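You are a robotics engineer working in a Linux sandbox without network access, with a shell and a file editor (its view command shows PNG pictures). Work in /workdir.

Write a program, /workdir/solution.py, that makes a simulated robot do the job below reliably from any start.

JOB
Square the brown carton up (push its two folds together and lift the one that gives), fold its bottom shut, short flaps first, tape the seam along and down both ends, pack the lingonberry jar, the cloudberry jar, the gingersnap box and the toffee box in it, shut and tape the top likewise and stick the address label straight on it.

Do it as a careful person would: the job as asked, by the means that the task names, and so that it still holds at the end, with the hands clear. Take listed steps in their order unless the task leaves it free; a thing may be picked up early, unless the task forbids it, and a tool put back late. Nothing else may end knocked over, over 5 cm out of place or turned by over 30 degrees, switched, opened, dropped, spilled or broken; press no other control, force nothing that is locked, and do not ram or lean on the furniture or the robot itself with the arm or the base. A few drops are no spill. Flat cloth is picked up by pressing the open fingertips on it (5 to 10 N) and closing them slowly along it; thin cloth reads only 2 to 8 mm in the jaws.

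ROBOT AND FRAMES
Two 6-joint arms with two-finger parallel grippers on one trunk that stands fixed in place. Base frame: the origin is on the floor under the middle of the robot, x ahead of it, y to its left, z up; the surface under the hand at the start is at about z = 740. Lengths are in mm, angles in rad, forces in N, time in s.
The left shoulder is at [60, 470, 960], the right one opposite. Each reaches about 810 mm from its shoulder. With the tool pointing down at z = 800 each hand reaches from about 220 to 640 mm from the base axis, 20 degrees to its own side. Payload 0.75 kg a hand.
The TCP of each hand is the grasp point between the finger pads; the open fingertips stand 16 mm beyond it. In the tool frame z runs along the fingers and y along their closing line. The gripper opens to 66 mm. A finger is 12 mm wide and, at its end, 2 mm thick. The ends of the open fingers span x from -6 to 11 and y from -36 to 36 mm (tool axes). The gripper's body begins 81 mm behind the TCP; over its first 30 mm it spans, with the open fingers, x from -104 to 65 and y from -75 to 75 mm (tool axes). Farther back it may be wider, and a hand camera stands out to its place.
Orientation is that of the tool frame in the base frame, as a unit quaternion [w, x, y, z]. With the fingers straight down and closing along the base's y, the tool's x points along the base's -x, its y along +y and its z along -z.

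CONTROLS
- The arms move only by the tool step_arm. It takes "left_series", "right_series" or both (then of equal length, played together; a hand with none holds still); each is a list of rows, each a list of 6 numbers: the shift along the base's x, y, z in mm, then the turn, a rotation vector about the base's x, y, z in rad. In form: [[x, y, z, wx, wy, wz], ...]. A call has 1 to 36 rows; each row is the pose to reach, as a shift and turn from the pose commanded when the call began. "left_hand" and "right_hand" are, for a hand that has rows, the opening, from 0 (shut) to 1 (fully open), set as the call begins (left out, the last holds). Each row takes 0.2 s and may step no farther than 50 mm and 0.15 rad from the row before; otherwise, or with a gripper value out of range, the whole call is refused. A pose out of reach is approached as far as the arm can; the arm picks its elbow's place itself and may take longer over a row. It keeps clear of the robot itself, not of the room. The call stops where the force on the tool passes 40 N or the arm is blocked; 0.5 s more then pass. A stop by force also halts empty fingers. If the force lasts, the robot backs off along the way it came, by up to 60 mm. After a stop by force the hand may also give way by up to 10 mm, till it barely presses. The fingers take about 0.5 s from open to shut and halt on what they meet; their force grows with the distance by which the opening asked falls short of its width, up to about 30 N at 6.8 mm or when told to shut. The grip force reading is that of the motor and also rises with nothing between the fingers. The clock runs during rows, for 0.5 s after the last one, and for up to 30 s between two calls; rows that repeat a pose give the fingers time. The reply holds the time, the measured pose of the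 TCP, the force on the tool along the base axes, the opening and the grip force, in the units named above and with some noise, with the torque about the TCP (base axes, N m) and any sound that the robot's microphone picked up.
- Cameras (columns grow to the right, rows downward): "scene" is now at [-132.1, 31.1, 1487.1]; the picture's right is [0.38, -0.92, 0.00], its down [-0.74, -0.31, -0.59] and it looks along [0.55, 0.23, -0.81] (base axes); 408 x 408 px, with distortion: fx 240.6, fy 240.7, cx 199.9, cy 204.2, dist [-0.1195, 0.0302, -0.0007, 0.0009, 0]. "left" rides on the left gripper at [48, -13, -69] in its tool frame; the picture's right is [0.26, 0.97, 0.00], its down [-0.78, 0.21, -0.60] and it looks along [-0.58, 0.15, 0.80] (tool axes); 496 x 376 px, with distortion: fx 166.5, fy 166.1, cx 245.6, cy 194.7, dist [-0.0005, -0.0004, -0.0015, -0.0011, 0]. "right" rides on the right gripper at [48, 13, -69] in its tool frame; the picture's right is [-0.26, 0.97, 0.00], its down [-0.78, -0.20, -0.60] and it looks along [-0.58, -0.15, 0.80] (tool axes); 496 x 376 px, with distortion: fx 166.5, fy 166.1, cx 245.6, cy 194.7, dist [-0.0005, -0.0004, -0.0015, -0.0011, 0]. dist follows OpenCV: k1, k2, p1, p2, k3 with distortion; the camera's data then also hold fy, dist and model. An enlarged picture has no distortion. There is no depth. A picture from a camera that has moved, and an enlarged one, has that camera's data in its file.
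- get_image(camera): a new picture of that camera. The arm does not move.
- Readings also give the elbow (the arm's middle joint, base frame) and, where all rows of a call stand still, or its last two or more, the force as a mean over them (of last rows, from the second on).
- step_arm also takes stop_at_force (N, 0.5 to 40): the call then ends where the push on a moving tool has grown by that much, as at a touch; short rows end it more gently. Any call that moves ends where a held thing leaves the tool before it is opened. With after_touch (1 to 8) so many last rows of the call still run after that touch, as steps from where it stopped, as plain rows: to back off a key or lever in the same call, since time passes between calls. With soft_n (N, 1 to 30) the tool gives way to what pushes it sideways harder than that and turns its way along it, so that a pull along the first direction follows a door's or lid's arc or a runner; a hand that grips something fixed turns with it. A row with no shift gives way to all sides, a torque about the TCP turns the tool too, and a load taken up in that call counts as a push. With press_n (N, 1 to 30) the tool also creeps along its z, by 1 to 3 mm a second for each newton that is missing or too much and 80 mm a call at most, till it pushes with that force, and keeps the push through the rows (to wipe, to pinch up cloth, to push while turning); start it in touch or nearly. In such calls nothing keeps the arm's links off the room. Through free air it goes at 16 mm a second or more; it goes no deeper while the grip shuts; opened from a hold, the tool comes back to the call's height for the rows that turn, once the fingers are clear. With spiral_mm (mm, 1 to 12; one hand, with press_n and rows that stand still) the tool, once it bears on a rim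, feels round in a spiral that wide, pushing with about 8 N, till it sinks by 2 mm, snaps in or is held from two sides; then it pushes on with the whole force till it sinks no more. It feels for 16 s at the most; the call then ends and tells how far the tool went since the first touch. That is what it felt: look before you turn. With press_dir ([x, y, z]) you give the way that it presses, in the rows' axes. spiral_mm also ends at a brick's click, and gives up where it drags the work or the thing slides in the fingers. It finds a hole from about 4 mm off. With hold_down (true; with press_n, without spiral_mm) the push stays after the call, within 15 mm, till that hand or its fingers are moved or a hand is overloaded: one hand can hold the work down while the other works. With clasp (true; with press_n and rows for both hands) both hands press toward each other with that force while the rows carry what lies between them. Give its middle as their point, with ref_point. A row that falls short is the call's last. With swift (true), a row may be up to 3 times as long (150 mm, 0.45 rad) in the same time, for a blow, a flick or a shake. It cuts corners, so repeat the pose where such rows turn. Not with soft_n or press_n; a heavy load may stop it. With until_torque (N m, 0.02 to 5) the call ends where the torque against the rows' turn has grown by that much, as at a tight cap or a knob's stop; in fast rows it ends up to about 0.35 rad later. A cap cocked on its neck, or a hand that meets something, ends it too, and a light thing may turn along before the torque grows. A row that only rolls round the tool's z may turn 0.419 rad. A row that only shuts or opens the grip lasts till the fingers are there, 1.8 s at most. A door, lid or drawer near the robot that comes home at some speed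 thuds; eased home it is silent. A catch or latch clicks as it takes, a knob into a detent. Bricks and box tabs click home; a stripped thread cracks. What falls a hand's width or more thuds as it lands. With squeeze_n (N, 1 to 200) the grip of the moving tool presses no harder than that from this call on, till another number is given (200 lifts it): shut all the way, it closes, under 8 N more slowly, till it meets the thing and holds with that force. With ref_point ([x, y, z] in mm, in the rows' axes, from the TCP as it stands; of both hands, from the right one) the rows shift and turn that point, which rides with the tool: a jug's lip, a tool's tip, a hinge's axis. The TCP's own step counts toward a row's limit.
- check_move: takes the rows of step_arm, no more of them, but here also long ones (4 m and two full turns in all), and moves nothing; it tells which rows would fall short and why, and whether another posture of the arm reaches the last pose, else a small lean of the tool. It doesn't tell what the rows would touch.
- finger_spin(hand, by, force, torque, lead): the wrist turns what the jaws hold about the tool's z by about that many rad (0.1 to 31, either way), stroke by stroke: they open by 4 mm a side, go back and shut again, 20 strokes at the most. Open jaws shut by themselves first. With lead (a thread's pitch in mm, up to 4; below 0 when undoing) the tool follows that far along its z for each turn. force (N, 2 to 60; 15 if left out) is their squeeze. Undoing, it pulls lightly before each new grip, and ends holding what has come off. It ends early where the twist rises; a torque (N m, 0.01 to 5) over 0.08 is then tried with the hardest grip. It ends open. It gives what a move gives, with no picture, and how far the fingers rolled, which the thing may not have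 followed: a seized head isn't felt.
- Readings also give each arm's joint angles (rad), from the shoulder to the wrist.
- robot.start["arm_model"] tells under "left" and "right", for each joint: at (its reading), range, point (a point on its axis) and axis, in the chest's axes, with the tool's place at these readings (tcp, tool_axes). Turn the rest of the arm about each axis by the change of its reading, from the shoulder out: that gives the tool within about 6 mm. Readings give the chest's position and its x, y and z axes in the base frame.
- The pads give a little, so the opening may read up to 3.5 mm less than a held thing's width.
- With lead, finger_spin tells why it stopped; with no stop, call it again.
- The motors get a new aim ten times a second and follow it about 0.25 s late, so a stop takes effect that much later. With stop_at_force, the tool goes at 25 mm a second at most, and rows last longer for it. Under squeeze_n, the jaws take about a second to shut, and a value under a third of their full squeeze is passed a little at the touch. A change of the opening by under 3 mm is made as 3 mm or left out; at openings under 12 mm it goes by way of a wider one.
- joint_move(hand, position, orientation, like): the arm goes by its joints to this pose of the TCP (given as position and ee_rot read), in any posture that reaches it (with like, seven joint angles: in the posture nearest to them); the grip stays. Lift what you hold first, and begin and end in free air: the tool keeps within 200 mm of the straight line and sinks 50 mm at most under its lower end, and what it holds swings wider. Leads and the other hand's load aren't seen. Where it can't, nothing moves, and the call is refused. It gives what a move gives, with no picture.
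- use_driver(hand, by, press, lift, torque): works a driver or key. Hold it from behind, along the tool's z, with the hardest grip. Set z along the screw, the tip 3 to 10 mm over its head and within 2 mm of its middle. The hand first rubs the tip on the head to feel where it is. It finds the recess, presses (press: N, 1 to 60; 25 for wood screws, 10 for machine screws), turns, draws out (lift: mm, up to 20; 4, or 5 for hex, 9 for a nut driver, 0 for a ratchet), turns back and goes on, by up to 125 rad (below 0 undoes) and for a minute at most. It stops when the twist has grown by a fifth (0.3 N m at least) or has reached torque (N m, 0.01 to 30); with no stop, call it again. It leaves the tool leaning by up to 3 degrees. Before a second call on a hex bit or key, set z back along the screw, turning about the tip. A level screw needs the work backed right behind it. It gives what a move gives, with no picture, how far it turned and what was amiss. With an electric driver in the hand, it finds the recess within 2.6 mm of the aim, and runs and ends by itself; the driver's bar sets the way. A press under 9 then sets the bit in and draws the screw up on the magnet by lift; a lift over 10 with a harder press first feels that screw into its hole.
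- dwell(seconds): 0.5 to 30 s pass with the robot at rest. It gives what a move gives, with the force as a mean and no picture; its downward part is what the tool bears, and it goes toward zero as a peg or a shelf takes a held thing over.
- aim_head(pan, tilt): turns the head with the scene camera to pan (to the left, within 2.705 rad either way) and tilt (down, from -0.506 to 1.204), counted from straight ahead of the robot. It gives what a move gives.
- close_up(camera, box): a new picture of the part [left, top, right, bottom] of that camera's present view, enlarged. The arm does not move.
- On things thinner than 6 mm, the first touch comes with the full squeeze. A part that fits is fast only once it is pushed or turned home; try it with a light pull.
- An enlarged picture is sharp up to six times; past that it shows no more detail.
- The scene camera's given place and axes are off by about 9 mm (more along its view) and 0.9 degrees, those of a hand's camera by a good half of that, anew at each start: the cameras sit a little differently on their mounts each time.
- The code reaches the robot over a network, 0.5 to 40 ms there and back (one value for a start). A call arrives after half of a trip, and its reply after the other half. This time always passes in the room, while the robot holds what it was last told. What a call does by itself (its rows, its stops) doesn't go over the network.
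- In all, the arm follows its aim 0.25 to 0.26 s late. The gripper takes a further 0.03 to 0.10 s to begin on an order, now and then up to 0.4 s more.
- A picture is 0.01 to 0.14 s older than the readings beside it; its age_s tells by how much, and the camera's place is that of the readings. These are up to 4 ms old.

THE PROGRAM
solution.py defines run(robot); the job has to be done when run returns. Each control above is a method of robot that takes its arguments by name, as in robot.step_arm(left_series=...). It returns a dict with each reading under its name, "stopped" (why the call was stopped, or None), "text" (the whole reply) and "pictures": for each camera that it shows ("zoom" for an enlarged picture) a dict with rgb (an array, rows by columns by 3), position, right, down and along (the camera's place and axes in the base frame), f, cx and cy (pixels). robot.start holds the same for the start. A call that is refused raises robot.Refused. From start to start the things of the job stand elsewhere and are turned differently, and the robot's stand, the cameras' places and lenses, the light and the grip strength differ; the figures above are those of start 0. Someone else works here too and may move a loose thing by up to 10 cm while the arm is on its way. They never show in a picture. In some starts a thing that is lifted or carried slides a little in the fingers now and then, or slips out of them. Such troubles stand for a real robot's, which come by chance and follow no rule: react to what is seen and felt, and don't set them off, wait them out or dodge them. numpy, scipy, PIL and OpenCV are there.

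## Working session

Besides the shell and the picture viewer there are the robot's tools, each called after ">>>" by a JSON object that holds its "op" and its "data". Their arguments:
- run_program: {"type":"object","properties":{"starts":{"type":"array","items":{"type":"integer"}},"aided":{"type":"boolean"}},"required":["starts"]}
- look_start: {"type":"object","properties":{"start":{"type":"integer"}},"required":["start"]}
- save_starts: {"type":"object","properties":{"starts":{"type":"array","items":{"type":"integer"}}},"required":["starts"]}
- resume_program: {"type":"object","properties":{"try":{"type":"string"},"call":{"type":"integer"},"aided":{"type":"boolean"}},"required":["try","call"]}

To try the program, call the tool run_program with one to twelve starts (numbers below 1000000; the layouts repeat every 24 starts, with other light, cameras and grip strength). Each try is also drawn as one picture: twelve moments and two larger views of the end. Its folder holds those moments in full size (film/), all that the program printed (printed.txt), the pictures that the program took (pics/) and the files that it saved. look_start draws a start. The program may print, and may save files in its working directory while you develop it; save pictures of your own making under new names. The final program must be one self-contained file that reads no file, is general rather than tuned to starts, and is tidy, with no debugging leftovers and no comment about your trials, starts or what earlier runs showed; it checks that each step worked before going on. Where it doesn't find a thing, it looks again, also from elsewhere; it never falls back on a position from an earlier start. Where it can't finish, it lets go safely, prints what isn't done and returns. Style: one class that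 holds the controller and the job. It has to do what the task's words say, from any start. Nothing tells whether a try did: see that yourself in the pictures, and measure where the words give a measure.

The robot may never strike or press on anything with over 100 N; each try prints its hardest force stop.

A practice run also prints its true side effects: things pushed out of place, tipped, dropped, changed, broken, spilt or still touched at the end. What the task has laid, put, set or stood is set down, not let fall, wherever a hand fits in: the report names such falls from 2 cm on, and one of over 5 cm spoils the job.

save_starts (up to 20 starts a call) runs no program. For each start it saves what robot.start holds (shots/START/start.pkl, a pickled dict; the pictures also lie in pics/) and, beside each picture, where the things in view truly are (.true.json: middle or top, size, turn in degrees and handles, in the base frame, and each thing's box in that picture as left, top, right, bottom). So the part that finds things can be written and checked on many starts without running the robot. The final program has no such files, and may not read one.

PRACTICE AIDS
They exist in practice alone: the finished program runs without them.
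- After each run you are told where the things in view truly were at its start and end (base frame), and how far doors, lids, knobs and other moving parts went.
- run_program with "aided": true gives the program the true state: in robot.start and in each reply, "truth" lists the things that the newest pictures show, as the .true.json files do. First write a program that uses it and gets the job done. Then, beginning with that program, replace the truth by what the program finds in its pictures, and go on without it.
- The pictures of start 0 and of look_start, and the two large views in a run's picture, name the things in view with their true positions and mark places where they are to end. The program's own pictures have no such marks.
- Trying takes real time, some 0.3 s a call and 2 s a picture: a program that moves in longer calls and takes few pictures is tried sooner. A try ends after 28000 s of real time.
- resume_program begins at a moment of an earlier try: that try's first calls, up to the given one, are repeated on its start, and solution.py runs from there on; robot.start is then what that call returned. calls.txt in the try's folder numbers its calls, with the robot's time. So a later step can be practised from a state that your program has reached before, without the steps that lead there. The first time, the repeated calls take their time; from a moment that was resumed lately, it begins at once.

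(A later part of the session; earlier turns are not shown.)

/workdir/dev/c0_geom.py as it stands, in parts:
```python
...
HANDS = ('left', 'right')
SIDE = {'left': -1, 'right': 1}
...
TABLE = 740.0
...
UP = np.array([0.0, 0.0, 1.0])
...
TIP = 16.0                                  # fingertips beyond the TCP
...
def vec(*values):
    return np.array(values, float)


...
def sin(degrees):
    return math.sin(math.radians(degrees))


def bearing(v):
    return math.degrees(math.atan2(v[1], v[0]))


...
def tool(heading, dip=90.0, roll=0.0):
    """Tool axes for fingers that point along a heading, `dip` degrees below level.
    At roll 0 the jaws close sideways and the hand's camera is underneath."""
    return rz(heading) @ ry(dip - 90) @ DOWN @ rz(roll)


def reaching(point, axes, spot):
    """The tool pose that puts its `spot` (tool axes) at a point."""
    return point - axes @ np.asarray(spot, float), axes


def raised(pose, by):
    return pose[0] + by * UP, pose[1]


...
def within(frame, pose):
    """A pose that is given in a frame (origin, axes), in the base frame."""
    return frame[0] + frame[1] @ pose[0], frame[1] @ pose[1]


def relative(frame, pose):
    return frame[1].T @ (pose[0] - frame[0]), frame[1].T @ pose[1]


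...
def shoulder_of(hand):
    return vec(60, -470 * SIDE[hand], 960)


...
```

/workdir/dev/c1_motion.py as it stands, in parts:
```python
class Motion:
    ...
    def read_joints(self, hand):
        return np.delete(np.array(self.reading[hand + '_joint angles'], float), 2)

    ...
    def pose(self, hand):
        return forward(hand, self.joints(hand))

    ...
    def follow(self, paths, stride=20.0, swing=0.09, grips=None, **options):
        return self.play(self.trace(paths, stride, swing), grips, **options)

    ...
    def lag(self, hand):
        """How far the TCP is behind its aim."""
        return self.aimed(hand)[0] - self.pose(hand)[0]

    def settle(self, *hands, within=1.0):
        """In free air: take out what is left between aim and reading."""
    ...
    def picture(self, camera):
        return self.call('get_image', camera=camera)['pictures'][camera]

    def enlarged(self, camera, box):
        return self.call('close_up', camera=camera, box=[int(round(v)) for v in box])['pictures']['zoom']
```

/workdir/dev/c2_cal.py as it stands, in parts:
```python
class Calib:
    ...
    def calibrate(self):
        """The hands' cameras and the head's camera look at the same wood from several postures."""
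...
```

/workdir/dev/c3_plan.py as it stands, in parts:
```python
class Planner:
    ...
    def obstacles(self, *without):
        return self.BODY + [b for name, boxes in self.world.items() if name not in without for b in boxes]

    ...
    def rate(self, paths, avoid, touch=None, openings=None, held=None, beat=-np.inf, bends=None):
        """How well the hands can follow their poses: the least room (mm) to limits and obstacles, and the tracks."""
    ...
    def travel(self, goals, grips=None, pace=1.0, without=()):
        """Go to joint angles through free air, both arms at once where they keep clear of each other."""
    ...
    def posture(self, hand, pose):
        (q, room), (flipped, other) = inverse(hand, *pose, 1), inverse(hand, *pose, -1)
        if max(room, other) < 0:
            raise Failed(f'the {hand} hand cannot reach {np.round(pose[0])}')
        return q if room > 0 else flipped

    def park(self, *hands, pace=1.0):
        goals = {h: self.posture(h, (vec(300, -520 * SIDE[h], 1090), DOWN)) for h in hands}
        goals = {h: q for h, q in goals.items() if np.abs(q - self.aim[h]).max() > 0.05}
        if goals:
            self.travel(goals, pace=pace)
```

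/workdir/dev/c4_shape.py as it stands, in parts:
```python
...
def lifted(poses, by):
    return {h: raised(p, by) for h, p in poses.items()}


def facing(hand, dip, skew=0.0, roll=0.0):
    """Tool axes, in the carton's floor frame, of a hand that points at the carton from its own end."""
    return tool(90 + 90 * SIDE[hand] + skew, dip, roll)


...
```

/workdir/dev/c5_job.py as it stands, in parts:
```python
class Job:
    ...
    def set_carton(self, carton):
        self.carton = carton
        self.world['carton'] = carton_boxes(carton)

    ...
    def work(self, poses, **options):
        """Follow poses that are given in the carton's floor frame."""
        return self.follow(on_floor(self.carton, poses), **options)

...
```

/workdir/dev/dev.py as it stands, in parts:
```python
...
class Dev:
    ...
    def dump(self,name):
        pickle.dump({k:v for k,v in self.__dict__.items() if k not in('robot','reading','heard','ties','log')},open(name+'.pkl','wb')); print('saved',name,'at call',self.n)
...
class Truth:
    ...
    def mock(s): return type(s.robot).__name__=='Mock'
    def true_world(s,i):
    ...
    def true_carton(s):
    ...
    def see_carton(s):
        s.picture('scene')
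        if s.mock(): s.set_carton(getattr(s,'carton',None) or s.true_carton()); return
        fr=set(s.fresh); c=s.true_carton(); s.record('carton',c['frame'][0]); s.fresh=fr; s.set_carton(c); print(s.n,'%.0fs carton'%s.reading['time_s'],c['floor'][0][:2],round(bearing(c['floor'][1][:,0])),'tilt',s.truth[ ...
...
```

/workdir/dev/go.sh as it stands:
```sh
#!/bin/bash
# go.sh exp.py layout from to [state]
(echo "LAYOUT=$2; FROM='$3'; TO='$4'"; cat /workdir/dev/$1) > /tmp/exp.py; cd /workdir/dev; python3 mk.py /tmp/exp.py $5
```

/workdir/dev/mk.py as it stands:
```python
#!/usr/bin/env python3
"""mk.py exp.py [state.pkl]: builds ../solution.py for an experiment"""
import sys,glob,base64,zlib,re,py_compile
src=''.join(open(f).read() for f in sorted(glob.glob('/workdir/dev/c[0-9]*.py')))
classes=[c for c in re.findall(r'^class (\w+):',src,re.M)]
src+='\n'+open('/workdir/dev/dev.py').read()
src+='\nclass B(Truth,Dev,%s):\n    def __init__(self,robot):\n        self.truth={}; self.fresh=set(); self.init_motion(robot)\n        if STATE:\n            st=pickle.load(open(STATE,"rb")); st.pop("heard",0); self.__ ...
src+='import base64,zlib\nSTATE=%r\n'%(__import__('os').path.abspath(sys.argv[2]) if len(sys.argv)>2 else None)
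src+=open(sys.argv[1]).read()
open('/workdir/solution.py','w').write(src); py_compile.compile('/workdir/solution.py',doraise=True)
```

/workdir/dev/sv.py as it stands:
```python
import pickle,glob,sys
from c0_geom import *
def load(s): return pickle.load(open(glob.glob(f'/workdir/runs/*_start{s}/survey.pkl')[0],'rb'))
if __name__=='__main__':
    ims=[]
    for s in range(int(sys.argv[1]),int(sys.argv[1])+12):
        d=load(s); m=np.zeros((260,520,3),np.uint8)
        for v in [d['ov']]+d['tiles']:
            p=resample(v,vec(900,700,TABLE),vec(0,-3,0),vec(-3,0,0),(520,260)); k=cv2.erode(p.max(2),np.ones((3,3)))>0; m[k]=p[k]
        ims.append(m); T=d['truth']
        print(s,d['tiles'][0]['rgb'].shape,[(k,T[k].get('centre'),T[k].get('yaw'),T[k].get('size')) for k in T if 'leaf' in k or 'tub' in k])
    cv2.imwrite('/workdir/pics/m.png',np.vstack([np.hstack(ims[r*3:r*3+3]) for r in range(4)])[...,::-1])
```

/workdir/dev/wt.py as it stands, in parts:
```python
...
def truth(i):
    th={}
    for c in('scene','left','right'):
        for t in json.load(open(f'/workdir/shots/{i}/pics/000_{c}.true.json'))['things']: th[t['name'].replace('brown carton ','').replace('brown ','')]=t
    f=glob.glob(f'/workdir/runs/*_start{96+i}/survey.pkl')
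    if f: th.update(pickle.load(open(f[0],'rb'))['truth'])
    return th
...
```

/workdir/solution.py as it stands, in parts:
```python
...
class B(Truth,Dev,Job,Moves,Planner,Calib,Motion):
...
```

View /workdir/pics/m.png

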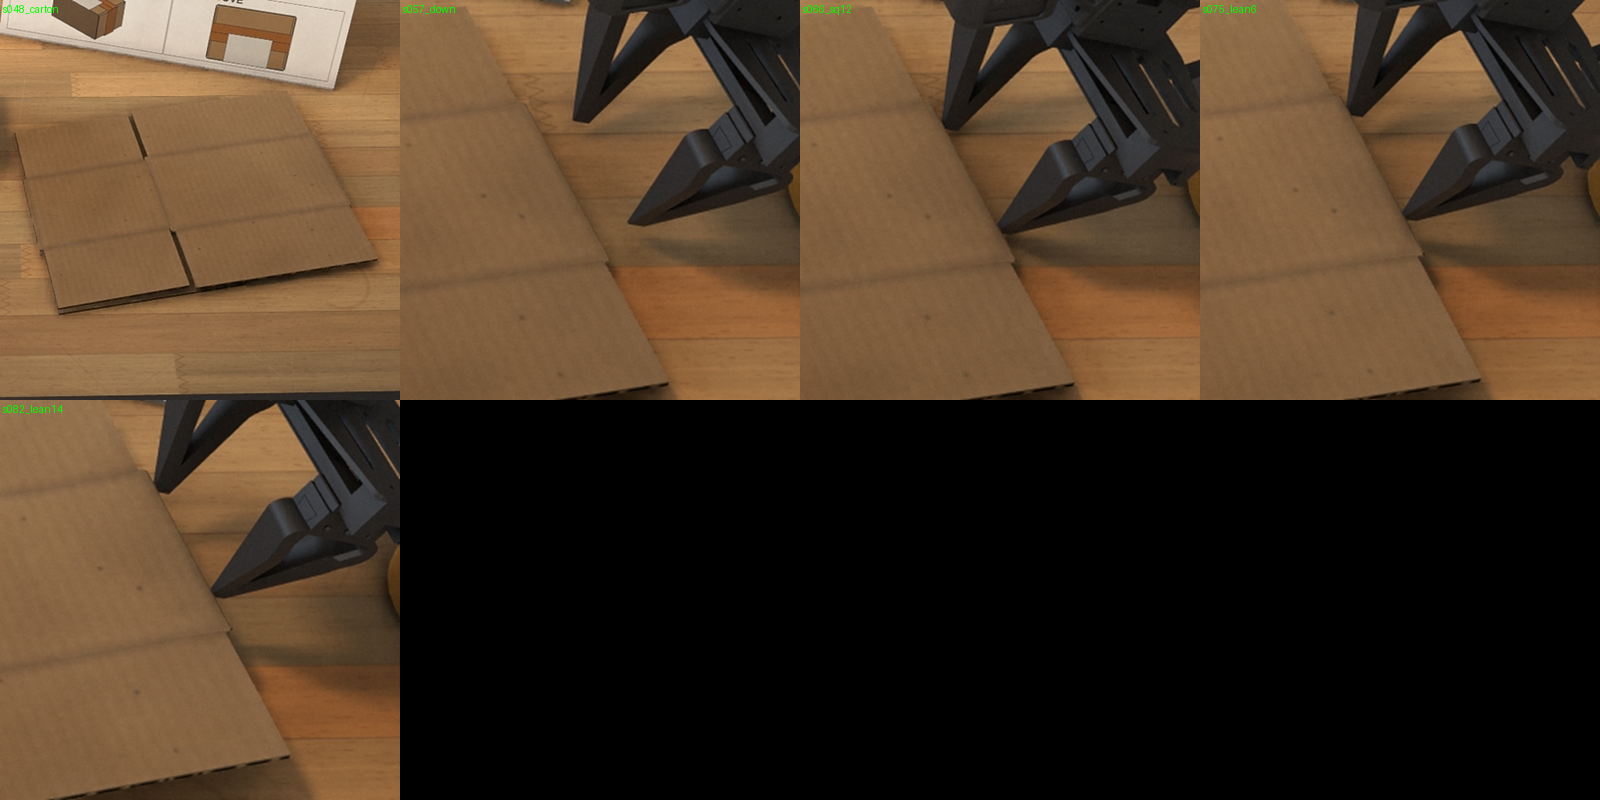

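```bash
cd /workdir/runs; grep -v " p \[" 019_start8/printed.txt | cut -c1-120 | tail -42; grep -v " p \[" 018_start8/printed.txt | cut -c1-100 | tail -5
```

```text
   4 lag [-9.4 -6.4 -4.4] [-2.4 14.7  2. ] F 25.1 -18.6 t 9.9 743.0
30  33s ([394.0, -170.0, 742.0], -88.0, 0) baBF=0 baTF=0 baW=178 frBF=0 frTF=0 leBF=0 leTF=0 leW=2
try 62 -1 55 12
   0 lag [-2.4  0.7 -4.8] [-0.1  1.  -0.2] F 11.0 -2.0 t 2.0 742.0
   1 lag [-2.4 -0.3 -4.8] [0.7 0.7 0.2] F 13.8 -3.6 t 2.0 742.0
   2 lag [-2.8  0.3 -5.3] [-0.6  0.6 -0.1] F 13.5 -3.2 t 2.0 742.0
   3 lag [-3.   1.6 -5.7] [0.4 0.6 0.5] F 14.9 -2.9 t 2.0 742.0
   4 lag [-2.9  0.7 -4.6] [ 0.4  0.4 -0.5] F 14.6 -4.0 t 2.0 742.0
   5 lag [-1.8  0.5 -4.7] [0.4 0.4 0. ] F 15.2 -3.7 t 2.0 742.0
   6 lag [-2.7  0.4 -5.4] [ 0.3  0.7 -0.2] F 17.6 -3.5 t 2.0 742.0
54  49s ([394.0, -182.0, 742.0], -88.0, 0) baBF=0 baTF=0 baW=178 frBF=0 frTF=0 leBF=0 leTF=0 leW=2
try 62 -1 55 6.5
   0 lag [-5.4 -1.2 -4.5] [1.9 6.4 5.2] F 15.4 -10.0 t 2.0 746.0
   1 lag [-5.7 -2.3 -4.4] [1.4 9.5 4.5] F 23.2 -14.4 t 2.0 746.0
   2 lag [-7.  -3.9 -4.9] [ 0.2 10.7  4.3] F 24.2 -16.9 t 2.0 746.0
   3 lag [-8.4 -5.7 -4.8] [ 0.  13.1  3.7] F 26.3 -17.7 t 2.6 745.0
   4 lag [-9.5 -6.9 -5.4] [-0.5 15.   3.6] F 28.7 -18.8 t 8.5 743.0
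74  63s ([393.0, -184.0, 742.0], -88.0, 0) baBF=0 baTF=0 baW=178 frBF=0 frTF=0 leBF=0 leTF=0 leW=2
try 45 -1 55 9
   0 lag [-3.3  0.5 -5.7] [-0.7  4.9  1.3] F 14.5 -7.4 t 2.0 747.0
   1 lag [-3.  -1.  -4.3] [-1.   8.1  1.2] F 14.5 -11.8 t 2.0 747.0
   2 lag [-3.4 -1.7 -4.8] [-1.4 11.1  0.9] F 18.8 -14.3 t 2.0 747.0
   3 lag [-3.1 -2.4 -4.6] [-3.5 14.3  0.5] F 24.4 -18.3 t 2.0 747.0
   4 lag [-3.1 -3.1 -4.4] [-4.1 17.2 -0.1] F 28.2 -21.1 t 2.0 748.0
   5 lag [-3.  -4.2 -4.4] [-3.9 19.9  0.5] F 30.5 -23.8 t 2.0 747.0
STOP 94 stopped in row 1 (left hand): the force on the tool passed its limit at 40 N (the readings are from after the st
   6 lag [0. 0. 0.] [0. 0. 0.] F 3.9 -0.4 t 2.0 747.0
97  79s ([394.0, -187.0, 742.0], -89.0, 0) baBF=0 baTF=0 baW=178 frBF=0 frTF=0 leBF=0 leTF=0 leW=2
Traceback (most recent call last):
  File "solution.py", line 553, in run
    b.follow({'left':[L(-113,12)],'right':[Rr(252,20)]})
    ~~~~~~~~^^^^^^^^^^^^^^^^^^^^^^^^^^^^^^^^^^^^^^^^^^^^
  File "solution.py", line 283, in follow
    return self.play(self.trace(paths, stride, swing), grips, **options)
                     ~~~~~~~~~~^^^^^^^^^^^^^^^^^^^^^^
  File "solution.py", line 276, in trace
    raise Failed(f'the {h} hand cannot reach {np.round(goal[h][0])}')
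<run_path>.Failed: the left hand cannot reach [392. -70. 767.]
44  46s ([395.0, -113.0, 776.0], -88.0, 20) baBF=0 baTF=0 baW=169 frBF=0 frTF=0 leBF=0 leTF=0 leW=10
46  48s None baBF=0 baTF=0 baW=178 frBF=0 frTF=0 leBF=0 leTF=1 leW=2 riBF=0
48  51s ([394.0, -81.0, 768.0], -91.0, 15) baBF=0 baTF=0 baW=173 frBF=0 frTF=-1 leBF=0 leTF=1 leW=6 
50  53s ([393.0, -82.0, 742.0], -91.0, 0) baTF=0 baW=176 frBF=0 frTF=0 leBF=0 leTF=0 leW=3 riBF=0
saved rel at call 50
```

```bash
cd /workdir/dev; cat > f3.py <<'E'
def run(robot):
    b=B(robot); b.picture('scene')
    for dl,zl,dr,zr in ((78,0,60,0),(70,0,60,0),(62,0,60,0),(78,0,60,2.5),(78,0,75,0),(78,0,50,0)):
        b.picture('scene'); b.set_carton(b.true_carton() if not b.mock() else b.carton); R=b.carton['floor'][1]
        dz={'left':0,'right':0}
        def at(sl,sr,up=0,zs=(0,0)):
            return {'left':reaching(vec(-100+sl-17*sin(dl),-20,dz['left']+zs[0]),facing('left',dl),(11,0,TIP)),
                    'right':reaching(vec(240-sr+17*sin(dr),0,dz['right']+up+zs[1]),facing('right',dr),(11,0,TIP))}
        if b.pose('left')[0][2]>900: b.travel({h:b.posture(h,within(b.carton['floor'],raised(at(-10,-10)[h],55))) for h in HANDS},dict.fromkeys(HANDS,66))
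        b.work([lifted(at(-10,-10),14)]); b.settle(*HANDS)
        low=lambda h:relative(b.carton['floor'],within(b.pose(h),(vec(11,0,16),np.eye(3))))[0]
        o=''
        for d in (-6,-12,-18) if (dl,zr,dr)==(78,0,60) else (-13,):
            b.work([lifted(at(-10,-10),d)],stride=4,rest=1); o+=' %d:%.1f,%.1f'%(d,low('left')[2],low('right')[2])
            if d>-14: new={h:low(h)[2]+.5 for h in HANDS}
        dz=new
        b.work([at(-10,-10,0,(0,zr))],stride=4)
        b.work([at(3,10,0,(0,zr))],stride=3); o+=' | z %.1f %.1f'%(low('left')[2],low('right')[2])
        b.work([at(3,12,22,(0,zr))],stride=4)
        print('try',dl,zl,dr,zr,o)
        for k in range(0,7):
            ok=b.work([at(3+k,12+3*k,22,(0,zr))],stride=4); b.picture('scene'); t=b.truth['left wall']['now']
            print('  ',k,'lag %.1f %.1f'%((b.lag('left')@R)[0],(b.lag('right')@R)[0]),'F',np.round(b.reading['left_ft_force']@R)[0],np.round(b.reading['right_ft_force']@R)[0],'t',t,b.truth['carton']['centre'][2])
            if t>5 or not ok or abs(b.reading['left_ft_force'][1])>30: break
        b.work([at(3,8,2),at(-10,-10,2),lifted(at(-10,-10),30)],stride=6)
E
./go.sh f3.py 8 a a drag55.pkl; OMP_NUM_THREADS=1 python3 mock.py 8
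```

```text
 mock ok, 118 s
```

>>> {"op": "resume_program", "data": {"try": "055_start8", "call": 48, "aided": true}}

```text
start 8: the program ran to its end; ended at 188 s after 147 calls; force stops 1, the hardest at 40 N; side effects: none; picture: runs/056_start8/film.png
truly, at the start (base frame, mm): brown carton middle [442.0, -133.0, 742.0], turned -89.0 degrees; lingonberry jar middle [321.0, 153.0, 781.0], turned 87.0 degrees; brown carton inside top [398.0, -134.0, 813.0], turned -89.0 degrees; cloudberry jar middle [327.0, 263.0, 781.0], turned 87.0 degrees; gingersnap box middle [408.0, 148.0, 768.0], turned 87.0 degrees; toffee box middle [414.0, 258.0, 765.0], turned 87.0 degrees; address label middle [518.0, 76.0, 815.0], turned -84.0 degrees; preserve board middle [366.0, 206.0, 744.0], turned 87.0 degrees; label feeder middle [544.0, 79.0, 777.0], turned -84.0 degrees; brown carton left bottom flap middle [360.0, -105.0, 748.0], turned to 0.0 degrees (shut 90.0, open 0.0); brown carton front bottom flap middle [356.0, -135.0, 742.0], turned to 0.0 degrees (shut 90.0, open 0.0); brown carton back bottom flap middle [359.0, -275.0, 751.0], turned to 0.0 degrees (shut 90.0, open 0.0); brown carton left wall middle [442.0, -103.0, 748.0], turned to 2.0 degrees (shut 90.0, open 0.0); brown carton back wall middle [445.0, -273.0, 751.0], turned to 178.0 degrees (shut 90.0, open 0.0); brown carton left top flap middle [524.0, -102.0, 748.0], turned to 0.0 degrees (shut 90.0, open 0.0); brown carton front top flap middle [529.0, -132.0, 742.0], turned to 0.0 degrees (shut 90.0, open 0.0)
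truly, at the end (base frame, mm): brown carton middle [444.0, -127.0, 742.0], turned -84.0 degrees; lingonberry jar middle [321.0, 153.0, 781.0], turned 87.0 degrees; brown carton inside top [400.0, -132.0, 813.0], turned -84.0 degrees; cloudberry jar middle [327.0, 263.0, 781.0], turned 87.0 degrees; gingersnap box middle [408.0, 148.0, 768.0], turned 87.0 degrees; toffee box middle [414.0, 258.0, 765.0], turned 87.0 degrees; address label middle [518.0, 76.0, 815.0], turned -84.0 degrees; brown carton left wall middle [441.0, -97.0, 748.0], turned to 2.0 degrees (shut 90.0, open 0.0); brown carton left bottom flap middle [359.0, -106.0, 748.0], turned to 0.0 degrees (shut 90.0, open 0.0); brown carton right wall middle [463.0, -296.0, 744.0], turned to 2.0 degrees (shut 90.0, open 0.0); brown carton right bottom flap middle [381.0, -305.0, 744.0], turned to 0.1 degrees (shut 90.0, open 0.0); brown carton left top flap middle [523.0, -88.0, 748.0], turned to 0.0 degrees (shut 90.0, open 0.0); brown carton front bottom flap middle [358.0, -137.0, 742.0], turned to 0.1 degrees (shut 90.0, open 0.0); brown carton back wall middle [459.0, -266.0, 751.0], turned to 178.0 degrees (shut 90.0, open 0.0); brown carton right top flap middle [545.0, -287.0, 744.0], turned to -0.0 degrees (shut 90.0, open 0.0); blue tape gun middle [430.0, -548.0, 769.0], turned -10.0 degrees
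truly, parts that move: brown carton left bottom flap turns from 90 (shut) to 0 (open) degrees: 0 at the start, 0 to 0 on the way, 0 at the end; brown carton front bottom flap turns from 90 (shut) to 0 (open) degrees: 0 at the start, 0 to 0.1 on the way, 0.1 at the end; brown carton back bottom flap turns from 90 (shut) to 0 (open) degrees: 0 at the start, 0 to 0 on the way, 0 at the end; brown carton left wall turns from 90 (shut) to 0 (open) degrees: 2 at the start, 2 to 2 on the way, 2 at the end; brown carton back wall turns from 90 (shut) to 0 (open) degrees: 178 at the start, 178 to 178 on the way, 178 at the end; brown carton left top flap turns from 90 (shut) to 0 (open) degrees: 0 at the start, 0 to 0 on the way, 0 at the end; brown carton front top flap turns from 90 (shut) to 0 (open) degrees: 0 at the start, 0 to 0 on the way, 0 at the end; brown carton back top flap turns from 90 (shut) to 0 (open) degrees: 0 at the start, 0 to 0 on the way, 0 at the end
STOP 58 stopped in row 3 (left hand): the force on the tool passed its limit at 40 N (the readings are from after the stop); the commanded pose is now the measured one
try 78 0 60 0  -6:-0.5,-6.1 -12:0.2,-7.4 -18:-0.5,-8.1 | z 15.5 0.3
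   0 lag -5.2 -1.0 F -17.0 2.0 t 2.0 742.0
   1 lag -4.3 -1.4 F -19.0 4.0 t 2.0 742.0
   2 lag -4.2 -1.7 F -20.0 4.0 t 2.0 742.0
   3 lag -5.1 -1.8 F -20.0 3.0 t 2.0 742.0
   4 lag -5.2 -1.2 F -20.0 4.0 t 2.0 742.0
   5 lag -5.3 -1.7 F -20.0 4.0 t 2.0 742.0
   6 lag -4.5 -2.0 F -21.0 4.0 t 2.0 742.0
try 70 0 60 0  -13:-0.0,-6.1 | z 11.7 -1.9
   0 lag -3.8 -1.3 F -13.0 2.0 t 2.0 742.0
   1 lag -3.9 -1.3 F -16.0 2.0 t 2.0 742.0
   2 lag -3.7 -0.9 F -17.0 2.0 t 2.0 742.0
   3 lag -3.5 -1.2 F -16.0 4.0 t 2.0 742.0
   4 lag -3.4 -1.1 F -17.0 4.0 t 2.0 742.0
   5 lag -3.9 -1.2 F -17.0 4.0 t 2.0 742.0
   6 lag -3.7 -2.0 F -15.0 3.0 t 2.0 742.0
try 62 0 60 0  -13:-0.5,-6.7 | z 12.2 -2.0
   0 lag -4.5 -1.1 F -12.0 3.0 t 2.0 742.0
   1 lag -4.0 -1.3 F -14.0 4.0 t 2.0 742.0
   2 lag -4.3 -0.5 F -13.0 4.0 t 2.0 742.0
   3 lag -3.8 -0.2 F -13.0 3.0 t 2.0 742.0
   4 lag -3.5 -1.2 F -14.0 3.0 t 2.0 742.0
   5 lag -3.9 -1.0 F -13.0 3.0 t 2.0 742.0
   6 lag -3.9 -1.1 F -14.0 4.0 t 2.0 742.0
try 78 0 60 2.5  -13:-0.2,-7.5 | z 12.4 -0.8
   0 lag -3.8 -0.9 F -16.0 2.0 t 2.0 742.0
   1 lag -3.5 -0.9 F -19.0 1.0 t 2.0 742.0
   2 lag -3.6 -0.9 F -17.0 1.0 t 2.0 742.0
   3 lag -4.1 -0.9 F -19.0 3.0 t 2.0 742.0
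   4 lag -3.0 -1.0 F -20.0 3.0 t 2.0 742.0
   5 lag -2.9 -0.5 F -19.0 2.0 t 2.0 742.0
   6 lag -3.5 -1.6 F -21.0 2.0 t 2.0 742.0
try 78 0 75 0  -13:0.0,-6.5 | z 13.5 -2.7
   0 lag -3.4 -0.6 F -15.0 -0.0 t 2.0 742.0
   1 lag -2.9 -1.4 F -15.0 1.0 t 2.0 742.0
   2 lag -2.7 -1.4 F -19.0 -1.0 t 2.0 742.0
   3 lag -2.9 -1.4 F -20.0 -0.0 t 2.0 742.0
   4 lag -3.5 -1.1 F -18.0 1.0 t 2.0 742.0
   5 lag -3.9 -0.6 F -20.0 1.0 t 2.0 742.0
   6 lag -4.1 -0.8 F -20.0 1.0 t 2.0 742.0
try 78 0 50 0  -13:-0.8,3.9 | z 12.4 9.6
   0 lag -4.1 -1.7 F -16.0 3.0 t 2.0 742.0
   1 lag -3.5 -1.3 F -19.0 4.0 t 2.0 742.0
   2 lag -3.8 -1.3 F -18.0 4.0 t 2.0 742.0
   3 lag -3.6 -1.3 F -20.0 4.0 t 2.0 742.0
   4 lag -3.3 -1.2 F -19.0 4.0 t 2.0 742.0
   5 lag -3.5 -1.3 F -20.0 4.0 t 2.0 742.0
   6 lag -3.8 -0.5 F -20.0 4.0 t 2.0 742.0
```

```bash
cd /workdir/dev; cat xv.py; python3 - <<'E'
import pickle,numpy as np
np.set_printoptions(precision=1,suppress=True,linewidth=160)
from sv import load
d=load(100); print(d.keys())
s=pickle.load(open('cal8.pkl','rb')); print(s.keys())
for k,v in s['joint_error'].items(): print(k,v*1000)
for k,v in s['mount_error'].items(): print(k,v[:3],v[3:]*1000)
E
ls ../runs/*/cal*.pkl | head -40; grep -h "arm_model" -A0 ../start0/*.txt 2>/dev/null | head -3; ls ../start0
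```

```text
from c0_geom import *
exec(open('c1_motion.py').read()); exec(open('c2_cal.py').read())
import pickle
np.set_printoptions(precision=1, suppress=True, linewidth=170)
class B(Calib,Motion):
    def __init__(s): pass
b=B(); b.__dict__.update(pickle.load(open('../runs/009_start8/cal.pkl','rb')))
sc,res,truth=pickle.load(open('007_start8.pkl','rb'))
old=[]
for h,pic,r,uv,us in res:
    k=np.linspace(0,len(uv)-1,30).astype(int)
    old.append((h,pic,np.delete(np.array(r[h+'_joint angles']),2),uv[k],project(b.overview,on_level(sc,us[k],740))))
def ev(ties):
    s=b.corrected('scene',b.overview)
    for H in HANDS:
        E=[]
        for h,pic,q,uv,us in ties:
            if h!=H: continue
            c=b.corrected(h,pic,q); P=on_level(s,us,740)
            y=least_squares(lambda y:(project(displaced(c,c['position']+y[:3],turn(y[3:])),P)-uv).ravel(),np.zeros(6),x_scale=[1,1,1,.004,.004,.004]).x
            p1,_=forward(h,q+b.joint_error[h]); E.append(np.r_[y[:3]+np.cross(y[3:],p1-c['position']),np.degrees(y[3:]),np.abs(project(c,P)-uv).mean()])
        print(H,len(E),'median',np.median(E,0),'mad',np.median(np.abs(E),0),'max',np.abs(E).max(0))
def pr():
    print('scene',b.mount_error['scene'][:3],np.degrees(b.mount_error['scene'][3:]))
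    for h in HANDS: print(h,np.degrees(b.joint_error[h]),b.mount_error[h][:3],np.degrees(b.mount_error[h][3:]))
    s=b.corrected('scene',b.overview); print(on_level(s,project(b.overview,[[300,300,740],[300,-500,740],[550,0,740]]),740).ravel())

def clean(ties):
    out=[]; s=b.corrected('scene',b.overview)
    for h,pic,q,uv,us in ties:
        P=on_level(s,us,740); c=truth['carton']; L=(P-c['centre'])@rz(c['yaw']); g=truth['blue tape gun']; G=(P-g['centre'])@rz(g['yaw'])
        k=~((abs(L[:,0]-70)<200)&(abs(L[:,1])<150))&~((abs(G[:,0]-30)<200)&(abs(G[:,1])<110))
        print(h[0],k.sum(),end='; ')
        if k.sum()>=12: out.append((h,pic,q,uv[k],us[k]))
    print(); return out
T=clean(b.ties); O=clean(old)
print(b.adjust(b.overview,T)); pr(); ev(T); ev(O)
print(b.adjust(b.overview,T+O)); pr(); ev(T); ev(O)
from PIL import Image
ims=[]
for t in b.tiles:
    v=b.corrected('scene',t); im=v['rgb'].copy()
    P=[vec(*truth[n]['centre'][:2],814)+vec(24*math.cos(a),24*math.sin(a),0) for n in('lingonberry jar','cloudberry jar') for a in np.arange(0,6.28,.8)]
    c=truth['carton']; P+=[vec(*c['centre'][:2],752)+rz(c['yaw'])@vec(a,bb,0) for a in(-100,40,240) for bb in(-121,-50.5,50.5,121)]
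    g=truth['blue tape gun']; P+=[vec(*g['centre'][:2],794)+rz(g['yaw'])@vec(40+54*math.cos(a),8.5+54*math.sin(a),0) for a in np.arange(0,6.28,.5)]
    im=cv2.resize(im,None,fx=1.5,fy=1.5,interpolation=cv2.INTER_CUBIC)
    for u in project(v,np.array(P)): cv2.circle(im,tuple(int(x) for x in (u+.5)*1.5),1,(0,255,0),-1)
    ims.append(im)
Image.fromarray(np.hstack(ims)).save('../pics/m.png')
pickle.dump({'joint_error':b.joint_error,'mount_error':b.mount_error},open('cal8.pkl','wb'))
dict_keys(['ov', 'tiles', 'truth'])
dict_keys(['truth', 'fresh', 'joint_error', 'mount_error', 'aim', 'sent', 'slack', 'trim', 'grasp', 'opening', 'held', 'world', 'n', 'tiles', 'overview', 'items', 'gun', 'ov', 'head', 'carton'])
left [-17.4 -11.7  22.6  -1.   -0.6   1.1]
right [ 37.6  37.4 -44.9 -57.7 -27.4 -31.9]
left [2.7 5.4 0.8] [-7.6 -0.6 -0.4]
right [-1.8 -2.1 -1.3] [ -2.9 -12.9  -0.3]
scene [ -9.1  -5.9 -20.2] [ 3.   9.  -4.9]
../runs/007_start20/cal.pkl
../runs/007_start8/cal.pkl
../runs/009_start8/cal.pkl
../runs/054_start8/cal.pkl
pics
```

```bash
cd /workdir/dev; cat > f4.py <<'E'
def run(robot):
    b=B(robot); b.world={}
    if not b.mock(): b.calibrate()
    b.picture('scene'); T=b.truth
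    lay={(round(v[0]),round(v[1])):i for i,v in LAYC.items()}; i=min(LAYC,key=lambda i:np.hypot(*(vec(*LAYC[i])-T['label feeder']['centre'][:2])))
    b.true_world(i); b.see_carton(); data=[]; rnd=np.random.default_rng(i); tips={}
    b.park(*HANDS)
    for h in HANDS:
        tips[h]=(b.picture(h),b.enlarged(h,(130,110,360,290)),b.read_joints(h))
    for h in HANDS:
        n=0
        for _ in range(3000):
            P=vec(rnd.uniform(230,560),-SIDE[h]*rnd.uniform(-120,520),TABLE); hd=bearing(P-shoulder_of(h))+rnd.uniform(-70,70); dip=rnd.uniform(42,85)
            A=lambda z:reaching(P+z*UP,tool(hd,dip),(11,0,16))
            room,tr=b.rate({h:[A(70),A(3)]},b.obstacles(),[],openings={h:0},bends={h:1})
            if room<14: continue
            b.travel({h:tr[h][0]},{h:0}); pic=b.picture(h); q0=b.read_joints(h); s0=b.slack[h].copy()
            b.follow({h:[A(16)]},stride=10); qs=[]
            for z in (-12,-18):
                if not b.follow({h:[A(z)]},stride=4,rest=1): break
                qs.append((b.read_joints(h),b.sent[h].copy(),within(b.pose(h),(vec(11,0,16),np.eye(3)))[0][2]-TABLE))
            b.follow({h:[A(60)]},stride=12); data.append((h,pic,q0,s0,qs)); print(h[0],P[:2],round(hd),round(dip),[round(q[2],1) for q in qs]); n+=1
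            if n==7: break
        b.park(h)
    if not b.mock(): pickle.dump(dict(ties=b.ties,overview=b.overview,tiles=b.tiles,data=data,tips=tips,je=b.joint_error,me=b.mount_error,truth=b.truth,start=robot.start),open('study.pkl','wb'))
E
python3 - <<'E' > /tmp/layc.txt
from wt import *
print('LAYC=',{i:truth(i)['label feeder']['centre'][:2] for i in range(24)})
E
cat /tmp/layc.txt >> dev.py; cat >> dev.py <<'E'
def layout_of(b): return min(LAYC,key=lambda i:np.hypot(*(vec(*LAYC[i])-b.truth['label feeder']['centre'][:2])))
E
./go.sh f4.py 8 a a; OMP_NUM_THREADS=1 python3 mock.py 8
```

```text
  >> 1 heard: rip
Traceback (most recent call last):
  File "<stdin>", line 2, in <module>
KeyError: 'label feeder'
Traceback (most recent call last):
  File "/workdir/dev/mock.py", line 47, in <module>
    with contextlib.redirect_stdout(o): g['run'](m)
                                        ~~~~~~~~^^^
  File "/workdir/solution.py", line 1658, in run
    lay={(round(v[0]),round(v[1])):i for i,v in LAYC.items()}; i=min(LAYC,key=lambda i:np.hypot(*(vec(*LAYC[i])-T['label feeder']['centre'][:2])))
                                                ^^^^
NameError: name 'LAYC' is not defined
```

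>>> {"op": "run_program", "data": {"starts": [8,121,122,124], "aided": true}}

```text
start 8: the program crashed; ended at 47 s after 36 calls; force stops 0; side effects: none; picture: runs/057_start8/film.png
truly, at the start (base frame, mm): brown carton middle [442.0, -133.0, 742.0], turned -89.0 degrees; lingonberry jar middle [321.0, 153.0, 781.0], turned 87.0 degrees; brown carton inside top [398.0, -134.0, 813.0], turned -89.0 degrees; cloudberry jar middle [327.0, 263.0, 781.0], turned 87.0 degrees; gingersnap box middle [408.0, 148.0, 768.0], turned 87.0 degrees; toffee box middle [414.0, 258.0, 765.0], turned 87.0 degrees; address label middle [518.0, 76.0, 815.0], turned -84.0 degrees; preserve board middle [366.0, 206.0, 744.0], turned 87.0 degrees; label feeder middle [544.0, 79.0, 777.0], turned -84.0 degrees; brown carton left bottom flap middle [360.0, -105.0, 748.0], turned to 0.0 degrees (shut 90.0, open 0.0); brown carton front bottom flap middle [356.0, -135.0, 742.0], turned to 0.0 degrees (shut 90.0, open 0.0); brown carton back bottom flap middle [359.0, -275.0, 751.0], turned to 0.0 degrees (shut 90.0, open 0.0); brown carton left wall middle [442.0, -103.0, 748.0], turned to 2.0 degrees (shut 90.0, open 0.0); brown carton back wall middle [445.0, -273.0, 751.0], turned to 178.0 degrees (shut 90.0, open 0.0); brown carton left top flap middle [524.0, -102.0, 748.0], turned to 0.0 degrees (shut 90.0, open 0.0); brown carton front top flap middle [529.0, -132.0, 742.0], turned to 0.0 degrees (shut 90.0, open 0.0)
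truly, at the end (base frame, mm): brown carton middle [442.0, -133.0, 742.0], turned -89.0 degrees; lingonberry jar middle [321.0, 153.0, 781.0], turned 87.0 degrees; brown carton inside top [398.0, -134.0, 813.0], turned -89.0 degrees; cloudberry jar middle [327.0, 263.0, 781.0], turned 87.0 degrees; gingersnap box middle [408.0, 148.0, 768.0], turned 87.0 degrees; toffee box middle [414.0, 258.0, 765.0], turned 87.0 degrees; address label middle [518.0, 76.0, 815.0], turned -84.0 degrees; brown carton back wall middle [445.0, -273.0, 751.0], turned to 178.0 degrees (shut 90.0, open 0.0); brown carton back bottom flap middle [359.0, -275.0, 751.0], turned to 0.0 degrees (shut 90.0, open 0.0); brown carton right bottom flap middle [363.0, -305.0, 744.0], turned to -0.0 degrees (shut 90.0, open 0.0); preserve board middle [366.0, 206.0, 744.0], turned 87.0 degrees; brown carton back top flap middle [531.0, -272.0, 751.0], turned to 0.0 degrees (shut 90.0, open 0.0); brown carton front bottom flap middle [356.0, -135.0, 742.0], turned to 0.0 degrees (shut 90.0, open 0.0); brown carton left wall middle [442.0, -103.0, 748.0], turned to 2.0 degrees (shut 90.0, open 0.0); brown carton left bottom flap middle [360.0, -105.0, 748.0], turned to 0.0 degrees (shut 90.0, open 0.0); label feeder middle [544.0, 79.0, 777.0], turned -84.0 degrees
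truly, parts that move: brown carton left bottom flap turns from 90 (shut) to 0 (open) degrees: 0 at the start, 0 to 0 on the way, 0 at the end; brown carton front bottom flap turns from 90 (shut) to 0 (open) degrees: 0 at the start, 0 to 0 on the way, 0 at the end; brown carton back bottom flap turns from 90 (shut) to 0 (open) degrees: 0 at the start, 0 to 0 on the way, 0 at the end; brown carton left wall turns from 90 (shut) to 0 (open) degrees: 2 at the start, 2 to 2 on the way, 2 at the end; brown carton back wall turns from 90 (shut) to 0 (open) degrees: 178 at the start, 178 to 178 on the way, 178 at the end; brown carton left top flap turns from 90 (shut) to 0 (open) degrees: 0 at the start, 0 to 0 on the way, 0 at the end; brown carton front top flap turns from 90 (shut) to 0 (open) degrees: 0 at the start, 0 to 0 on the way, 0 at the end; brown carton right bottom flap turns from 90 (shut) to 0 (open) degrees: -0 at the start, -0 to -0 on the way, -0 at the end
left 30
right 30
left 30
right 30
left 30
right None
left 30
right 30
left 30
right 30
left 30
right 30
left 30
right 30
left 30
right None
left 23
right 21
miss 0.46443233396739453
Traceback (most recent call last):
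  File "solution.py", line 1658, in run
    lay={(round(v[0]),round(v[1])):i for i,v in LAYC.items()}; i=min(LAYC,key=lambda i:np.hypot(*(vec(*LAYC[i])-T['label feeder']['centre'][:2])))
                                                ^^^^
NameError: name 'LAYC' is not defined

start 121: the program crashed; ended at 48 s after 36 calls; force stops 0; side effects: none; picture: runs/057_start121/film.png
truly, at the start (base frame, mm): brown carton middle [383.0, -115.0, 742.0], turned -77.0 degrees; lingonberry jar middle [315.0, 186.0, 781.0], turned 110.0 degrees; brown carton inside top [340.0, -125.0, 813.0], turned -77.0 degrees; cloudberry jar middle [277.0, 290.0, 781.0], turned 110.0 degrees; gingersnap box middle [397.0, 216.0, 768.0], turned 110.0 degrees; toffee box middle [359.0, 320.0, 765.0], turned 110.0 degrees; address label middle [506.0, 215.0, 815.0], turned -88.0 degrees; preserve board middle [336.0, 253.0, 744.0], turned 110.0 degrees; label feeder middle [532.0, 216.0, 777.0], turned -88.0 degrees; brown carton left bottom flap middle [296.0, -104.0, 748.0], turned to 0.0 degrees (shut 90.0, open 0.0); brown carton front bottom flap middle [299.0, -134.0, 742.0], turned to 0.0 degrees (shut 90.0, open 0.0); brown carton left wall middle [377.0, -86.0, 748.0], turned to 2.0 degrees (shut 90.0, open 0.0); brown carton left top flap middle [457.0, -67.0, 748.0], turned to 0.0 degrees (shut 90.0, open 0.0); brown carton back bottom flap middle [331.0, -271.0, 751.0], turned to 0.0 degrees (shut 90.0, open 0.0); brown carton front top flap middle [467.0, -95.0, 742.0], turned to 0.0 degrees (shut 90.0, open 0.0); brown carton back wall middle [415.0, -251.0, 751.0], turned to 178.0 degrees (shut 90.0, open 0.0)
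truly, at the end (base frame, mm): brown carton middle [383.0, -115.0, 742.0], turned -77.0 degrees; lingonberry jar middle [315.0, 186.0, 781.0], turned 110.0 degrees; brown carton inside top [340.0, -125.0, 813.0], turned -77.0 degrees; cloudberry jar middle [277.0, 290.0, 781.0], turned 110.0 degrees; gingersnap box middle [397.0, 216.0, 768.0], turned 110.0 degrees; toffee box middle [359.0, 320.0, 765.0], turned 110.0 degrees; address label middle [506.0, 215.0, 815.0], turned -88.0 degrees; brown carton back wall middle [415.0, -251.0, 751.0], turned to 178.0 degrees (shut 90.0, open 0.0); label feeder middle [532.0, 216.0, 777.0], turned -88.0 degrees; brown carton back top flap middle [499.0, -232.0, 751.0], turned to 0.0 degrees (shut 90.0, open 0.0); brown carton back bottom flap middle [331.0, -271.0, 751.0], turned to 0.0 degrees (shut 90.0, open 0.0); preserve board middle [336.0, 253.0, 744.0], turned 110.0 degrees; blue tape gun middle [395.0, -445.0, 769.0], turned 16.0 degrees; brown carton front top flap middle [467.0, -95.0, 742.0], turned to 0.0 degrees (shut 90.0, open 0.0); brown carton left wall middle [377.0, -86.0, 748.0], turned to 2.0 degrees (shut 90.0, open 0.0); brown carton front bottom flap middle [299.0, -134.0, 742.0], turned to 0.0 degrees (shut 90.0, open 0.0)
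truly, parts that move: brown carton left bottom flap turns from 90 (shut) to 0 (open) degrees: 0 at the start, 0 to 0 on the way, 0 at the end; brown carton front bottom flap turns from 90 (shut) to 0 (open) degrees: 0 at the start, 0 to 0 on the way, 0 at the end; brown carton left wall turns from 90 (shut) to 0 (open) degrees: 2 at the start, 2 to 2 on the way, 2 at the end; brown carton left top flap turns from 90 (shut) to 0 (open) degrees: 0 at the start, 0 to 0 on the way, 0 at the end; brown carton back bottom flap turns from 90 (shut) to 0 (open) degrees: 0 at the start, 0 to 0 on the way, 0 at the end; brown carton front top flap turns from 90 (shut) to 0 (open) degrees: 0 at the start, 0 to 0 on the way, 0 at the end; brown carton back wall turns from 90 (shut) to 0 (open) degrees: 178 at the start, 178 to 178 on the way, 178 at the end; brown carton back top flap turns from 90 (shut) to 0 (open) degrees: 0 at the start, 0 to 0 on the way, 0 at the end
left 30
right 30
left 30
right 30
left 30
right 30
left 30
right None
left 30
right 30
left 30
right 30
left 30
right 30
left 30
right 30
left 30
right 30
miss 0.4657894652615652
Traceback (most recent call last):
  File "solution.py", line 1658, in run
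    lay={(round(v[0]),round(v[1])):i for i,v in LAYC.items()}; i=min(LAYC,key=lambda i:np.hypot(*(vec(*LAYC[i])-T['label feeder']['centre'][:2])))
                                                ^^^^
NameError: name 'LAYC' is not defined

start 122: the program crashed; ended at 47 s after 36 calls; force stops 0; side effects: none; picture: runs/057_start122/film.png
truly, at the start (base frame, mm): brown carton middle [416.0, -94.0, 742.0], turned -120.0 degrees; lingonberry jar middle [385.0, 278.0, 781.0], turned -94.0 degrees; brown carton inside top [377.0, -71.0, 813.0], turned -120.0 degrees; cloudberry jar middle [376.0, 168.0, 781.0], turned -94.0 degrees; gingersnap box middle [298.0, 285.0, 768.0], turned -94.0 degrees; toffee box middle [290.0, 175.0, 765.0], turned -94.0 degrees; address label middle [508.0, 156.0, 815.0], turned -106.0 degrees; brown carton back bottom flap middle [270.0, -171.0, 751.0], turned to 0.0 degrees (shut 90.0, open 0.0); brown carton front bottom flap middle [341.0, -50.0, 742.0], turned to 0.0 degrees (shut 90.0, open 0.0); brown carton left bottom flap middle [360.0, -26.0, 748.0], turned to 0.0 degrees (shut 90.0, open 0.0); brown carton back wall middle [345.0, -215.0, 751.0], turned to 178.0 degrees (shut 90.0, open 0.0); brown carton left wall middle [431.0, -68.0, 748.0], turned to 2.0 degrees (shut 90.0, open 0.0); preserve board middle [339.0, 227.0, 744.0], turned -94.0 degrees; brown carton left top flap middle [502.0, -110.0, 748.0], turned to 0.0 degrees (shut 90.0, open 0.0); brown carton back top flap middle [419.0, -258.0, 751.0], turned to 0.0 degrees (shut 90.0, open 0.0); brown carton front top flap middle [490.0, -138.0, 742.0], turned to 0.0 degrees (shut 90.0, open 0.0)
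truly, at the end (base frame, mm): brown carton middle [416.0, -94.0, 742.0], turned -120.0 degrees; lingonberry jar middle [385.0, 278.0, 781.0], turned -94.0 degrees; brown carton inside top [377.0, -71.0, 813.0], turned -120.0 degrees; cloudberry jar middle [376.0, 168.0, 781.0], turned -94.0 degrees; gingersnap box middle [298.0, 285.0, 768.0], turned -94.0 degrees; toffee box middle [290.0, 175.0, 765.0], turned -94.0 degrees; address label middle [508.0, 156.0, 815.0], turned -106.0 degrees; brown carton back top flap middle [419.0, -258.0, 751.0], turned to 0.0 degrees (shut 90.0, open 0.0); brown carton back wall middle [345.0, -215.0, 751.0], turned to 178.0 degrees (shut 90.0, open 0.0); preserve board middle [339.0, 227.0, 744.0], turned -94.0 degrees; label feeder middle [533.0, 149.0, 777.0], turned -106.0 degrees; brown carton front top flap middle [490.0, -138.0, 742.0], turned to 0.0 degrees (shut 90.0, open 0.0); blue tape gun middle [416.0, -449.0, 769.0], turned 2.0 degrees; brown carton back bottom flap middle [270.0, -171.0, 751.0], turned to 0.0 degrees (shut 90.0, open 0.0); brown carton left top flap middle [502.0, -110.0, 748.0], turned to 0.0 degrees (shut 90.0, open 0.0); brown carton left wall middle [431.0, -68.0, 748.0], turned to 2.0 degrees (shut 90.0, open 0.0)
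truly, parts that move: brown carton back bottom flap turns from 90 (shut) to 0 (open) degrees: 0 at the start, 0 to 0 on the way, 0 at the end; brown carton front bottom flap turns from 90 (shut) to 0 (open) degrees: 0 at the start, 0 to 0 on the way, 0 at the end; brown carton left bottom flap turns from 90 (shut) to 0 (open) degrees: 0 at the start, 0 to 0 on the way, 0 at the end; brown carton back wall turns from 90 (shut) to 0 (open) degrees: 178 at the start, 178 to 178 on the way, 178 at the end; brown carton left wall turns from 90 (shut) to 0 (open) degrees: 2 at the start, 2 to 2 on the way, 2 at the end; brown carton left top flap turns from 90 (shut) to 0 (open) degrees: 0 at the start, 0 to 0 on the way, 0 at the end; brown carton back top flap turns from 90 (shut) to 0 (open) degrees: 0 at the start, 0 to 0 on the way, 0 at the end; brown carton front top flap turns from 90 (shut) to 0 (open) degrees: 0 at the start, 0 to 0 on the way, 0 at the end
left 30
right 30
left 30
right 30
left 30
right 30
left 30
right None
left 30
right None
left 30
right 30
left 30
right 30
left 30
right 30
left 30
right 30
miss 0.4058973478146157
Traceback (most recent call last):
  File "solution.py", line 1658, in run
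    lay={(round(v[0]),round(v[1])):i for i,v in LAYC.items()}; i=min(LAYC,key=lambda i:np.hypot(*(vec(*LAYC[i])-T['label feeder']['centre'][:2])))
                                                ^^^^
NameError: name 'LAYC' is not defined

start 124: the program crashed; ended at 49 s after 36 calls; force stops 0; side effects: none; picture: runs/057_start124/film.png
truly, at the start (base frame, mm): brown carton middle [468.0, 2.0, 742.0], turned -96.0 degrees; lingonberry jar middle [381.0, 371.0, 781.0], turned -86.0 degrees; brown carton inside top [423.0, 6.0, 813.0], turned -96.0 degrees; cloudberry jar middle [389.0, 261.0, 781.0], turned -86.0 degrees; gingersnap box middle [294.0, 364.0, 768.0], turned -86.0 degrees; toffee box middle [303.0, 255.0, 765.0], turned -86.0 degrees; address label middle [507.0, 249.0, 815.0], turned -78.0 degrees; brown carton left bottom flap middle [389.0, 41.0, 748.0], turned to 0.0 degrees (shut 90.0, open 0.0); brown carton front bottom flap middle [382.0, 11.0, 742.0], turned to 0.0 degrees (shut 90.0, open 0.0); brown carton back bottom flap middle [366.0, -128.0, 751.0], turned to 0.0 degrees (shut 90.0, open 0.0); brown carton left wall middle [471.0, 31.0, 748.0], turned to 2.0 degrees (shut 90.0, open 0.0); brown carton back wall middle [452.0, -138.0, 751.0], turned to 178.0 degrees (shut 90.0, open 0.0); brown carton left top flap middle [553.0, 22.0, 748.0], turned to 0.0 degrees (shut 90.0, open 0.0); brown carton front top flap middle [553.0, -8.0, 742.0], turned to 0.0 degrees (shut 90.0, open 0.0); brown carton back top flap middle [538.0, -147.0, 751.0], turned to 0.0 degrees (shut 90.0, open 0.0); preserve board middle [343.0, 313.0, 744.0], turned -86.0 degrees
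truly, at the end (base frame, mm): brown carton middle [468.0, 2.0, 742.0], turned -96.0 degrees; lingonberry jar middle [381.0, 371.0, 781.0], turned -86.0 degrees; brown carton inside top [423.0, 6.0, 813.0], turned -96.0 degrees; cloudberry jar middle [389.0, 261.0, 781.0], turned -86.0 degrees; gingersnap box middle [294.0, 364.0, 768.0], turned -86.0 degrees; toffee box middle [303.0, 255.0, 765.0], turned -86.0 degrees; address label middle [507.0, 249.0, 815.0], turned -78.0 degrees; blue tape gun middle [404.0, -357.0, 769.0], turned 1.0 degrees; label feeder middle [532.0, 254.0, 777.0], turned -78.0 degrees; preserve board middle [343.0, 313.0, 744.0], turned -86.0 degrees; brown carton right wall middle [449.0, -168.0, 744.0], turned to 2.0 degrees (shut 90.0, open 0.0); brown carton back wall middle [452.0, -138.0, 751.0], turned to 178.0 degrees (shut 90.0, open 0.0); brown carton back bottom flap middle [366.0, -128.0, 751.0], turned to 0.0 degrees (shut 90.0, open 0.0); brown carton back top flap middle [538.0, -147.0, 751.0], turned to 0.0 degrees (shut 90.0, open 0.0); brown carton left bottom flap middle [389.0, 41.0, 748.0], turned to 0.0 degrees (shut 90.0, open 0.0); brown carton left wall middle [471.0, 31.0, 748.0], turned to 2.0 degrees (shut 90.0, open 0.0)
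truly, parts that move: brown carton left bottom flap turns from 90 (shut) to 0 (open) degrees: 0 at the start, 0 to 0 on the way, 0 at the end; brown carton front bottom flap turns from 90 (shut) to 0 (open) degrees: 0 at the start, 0 to 0 on the way, 0 at the end; brown carton back bottom flap turns from 90 (shut) to 0 (open) degrees: 0 at the start, 0 to 0 on the way, 0 at the end; brown carton left wall turns from 90 (shut) to 0 (open) degrees: 2 at the start, 2 to 2 on the way, 2 at the end; brown carton back wall turns from 90 (shut) to 0 (open) degrees: 178 at the start, 178 to 178 on the way, 178 at the end; brown carton left top flap turns from 90 (shut) to 0 (open) degrees: 0 at the start, 0 to 0 on the way, 0 at the end; brown carton front top flap turns from 90 (shut) to 0 (open) degrees: 0 at the start, 0 to 0 on the way, 0 at the end; brown carton back top flap turns from 90 (shut) to 0 (open) degrees: 0 at the start, 0 to 0 on the way, 0 at the end
left 30
right 30
left 30
right 30
left 30
right None
left None
right None
left 30
right 30
left 30
right 30
left 30
right 30
left 30
right 30
left 30
right 30
miss 0.5301630695905573
Traceback (most recent call last):
  File "solution.py", line 1658, in run
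    lay={(round(v[0]),round(v[1])):i for i,v in LAYC.items()}; i=min(LAYC,key=lambda i:np.hypot(*(vec(*LAYC[i])-T['label feeder']['centre'][:2])))
                                                ^^^^
NameError: name 'LAYC' is not defined
```

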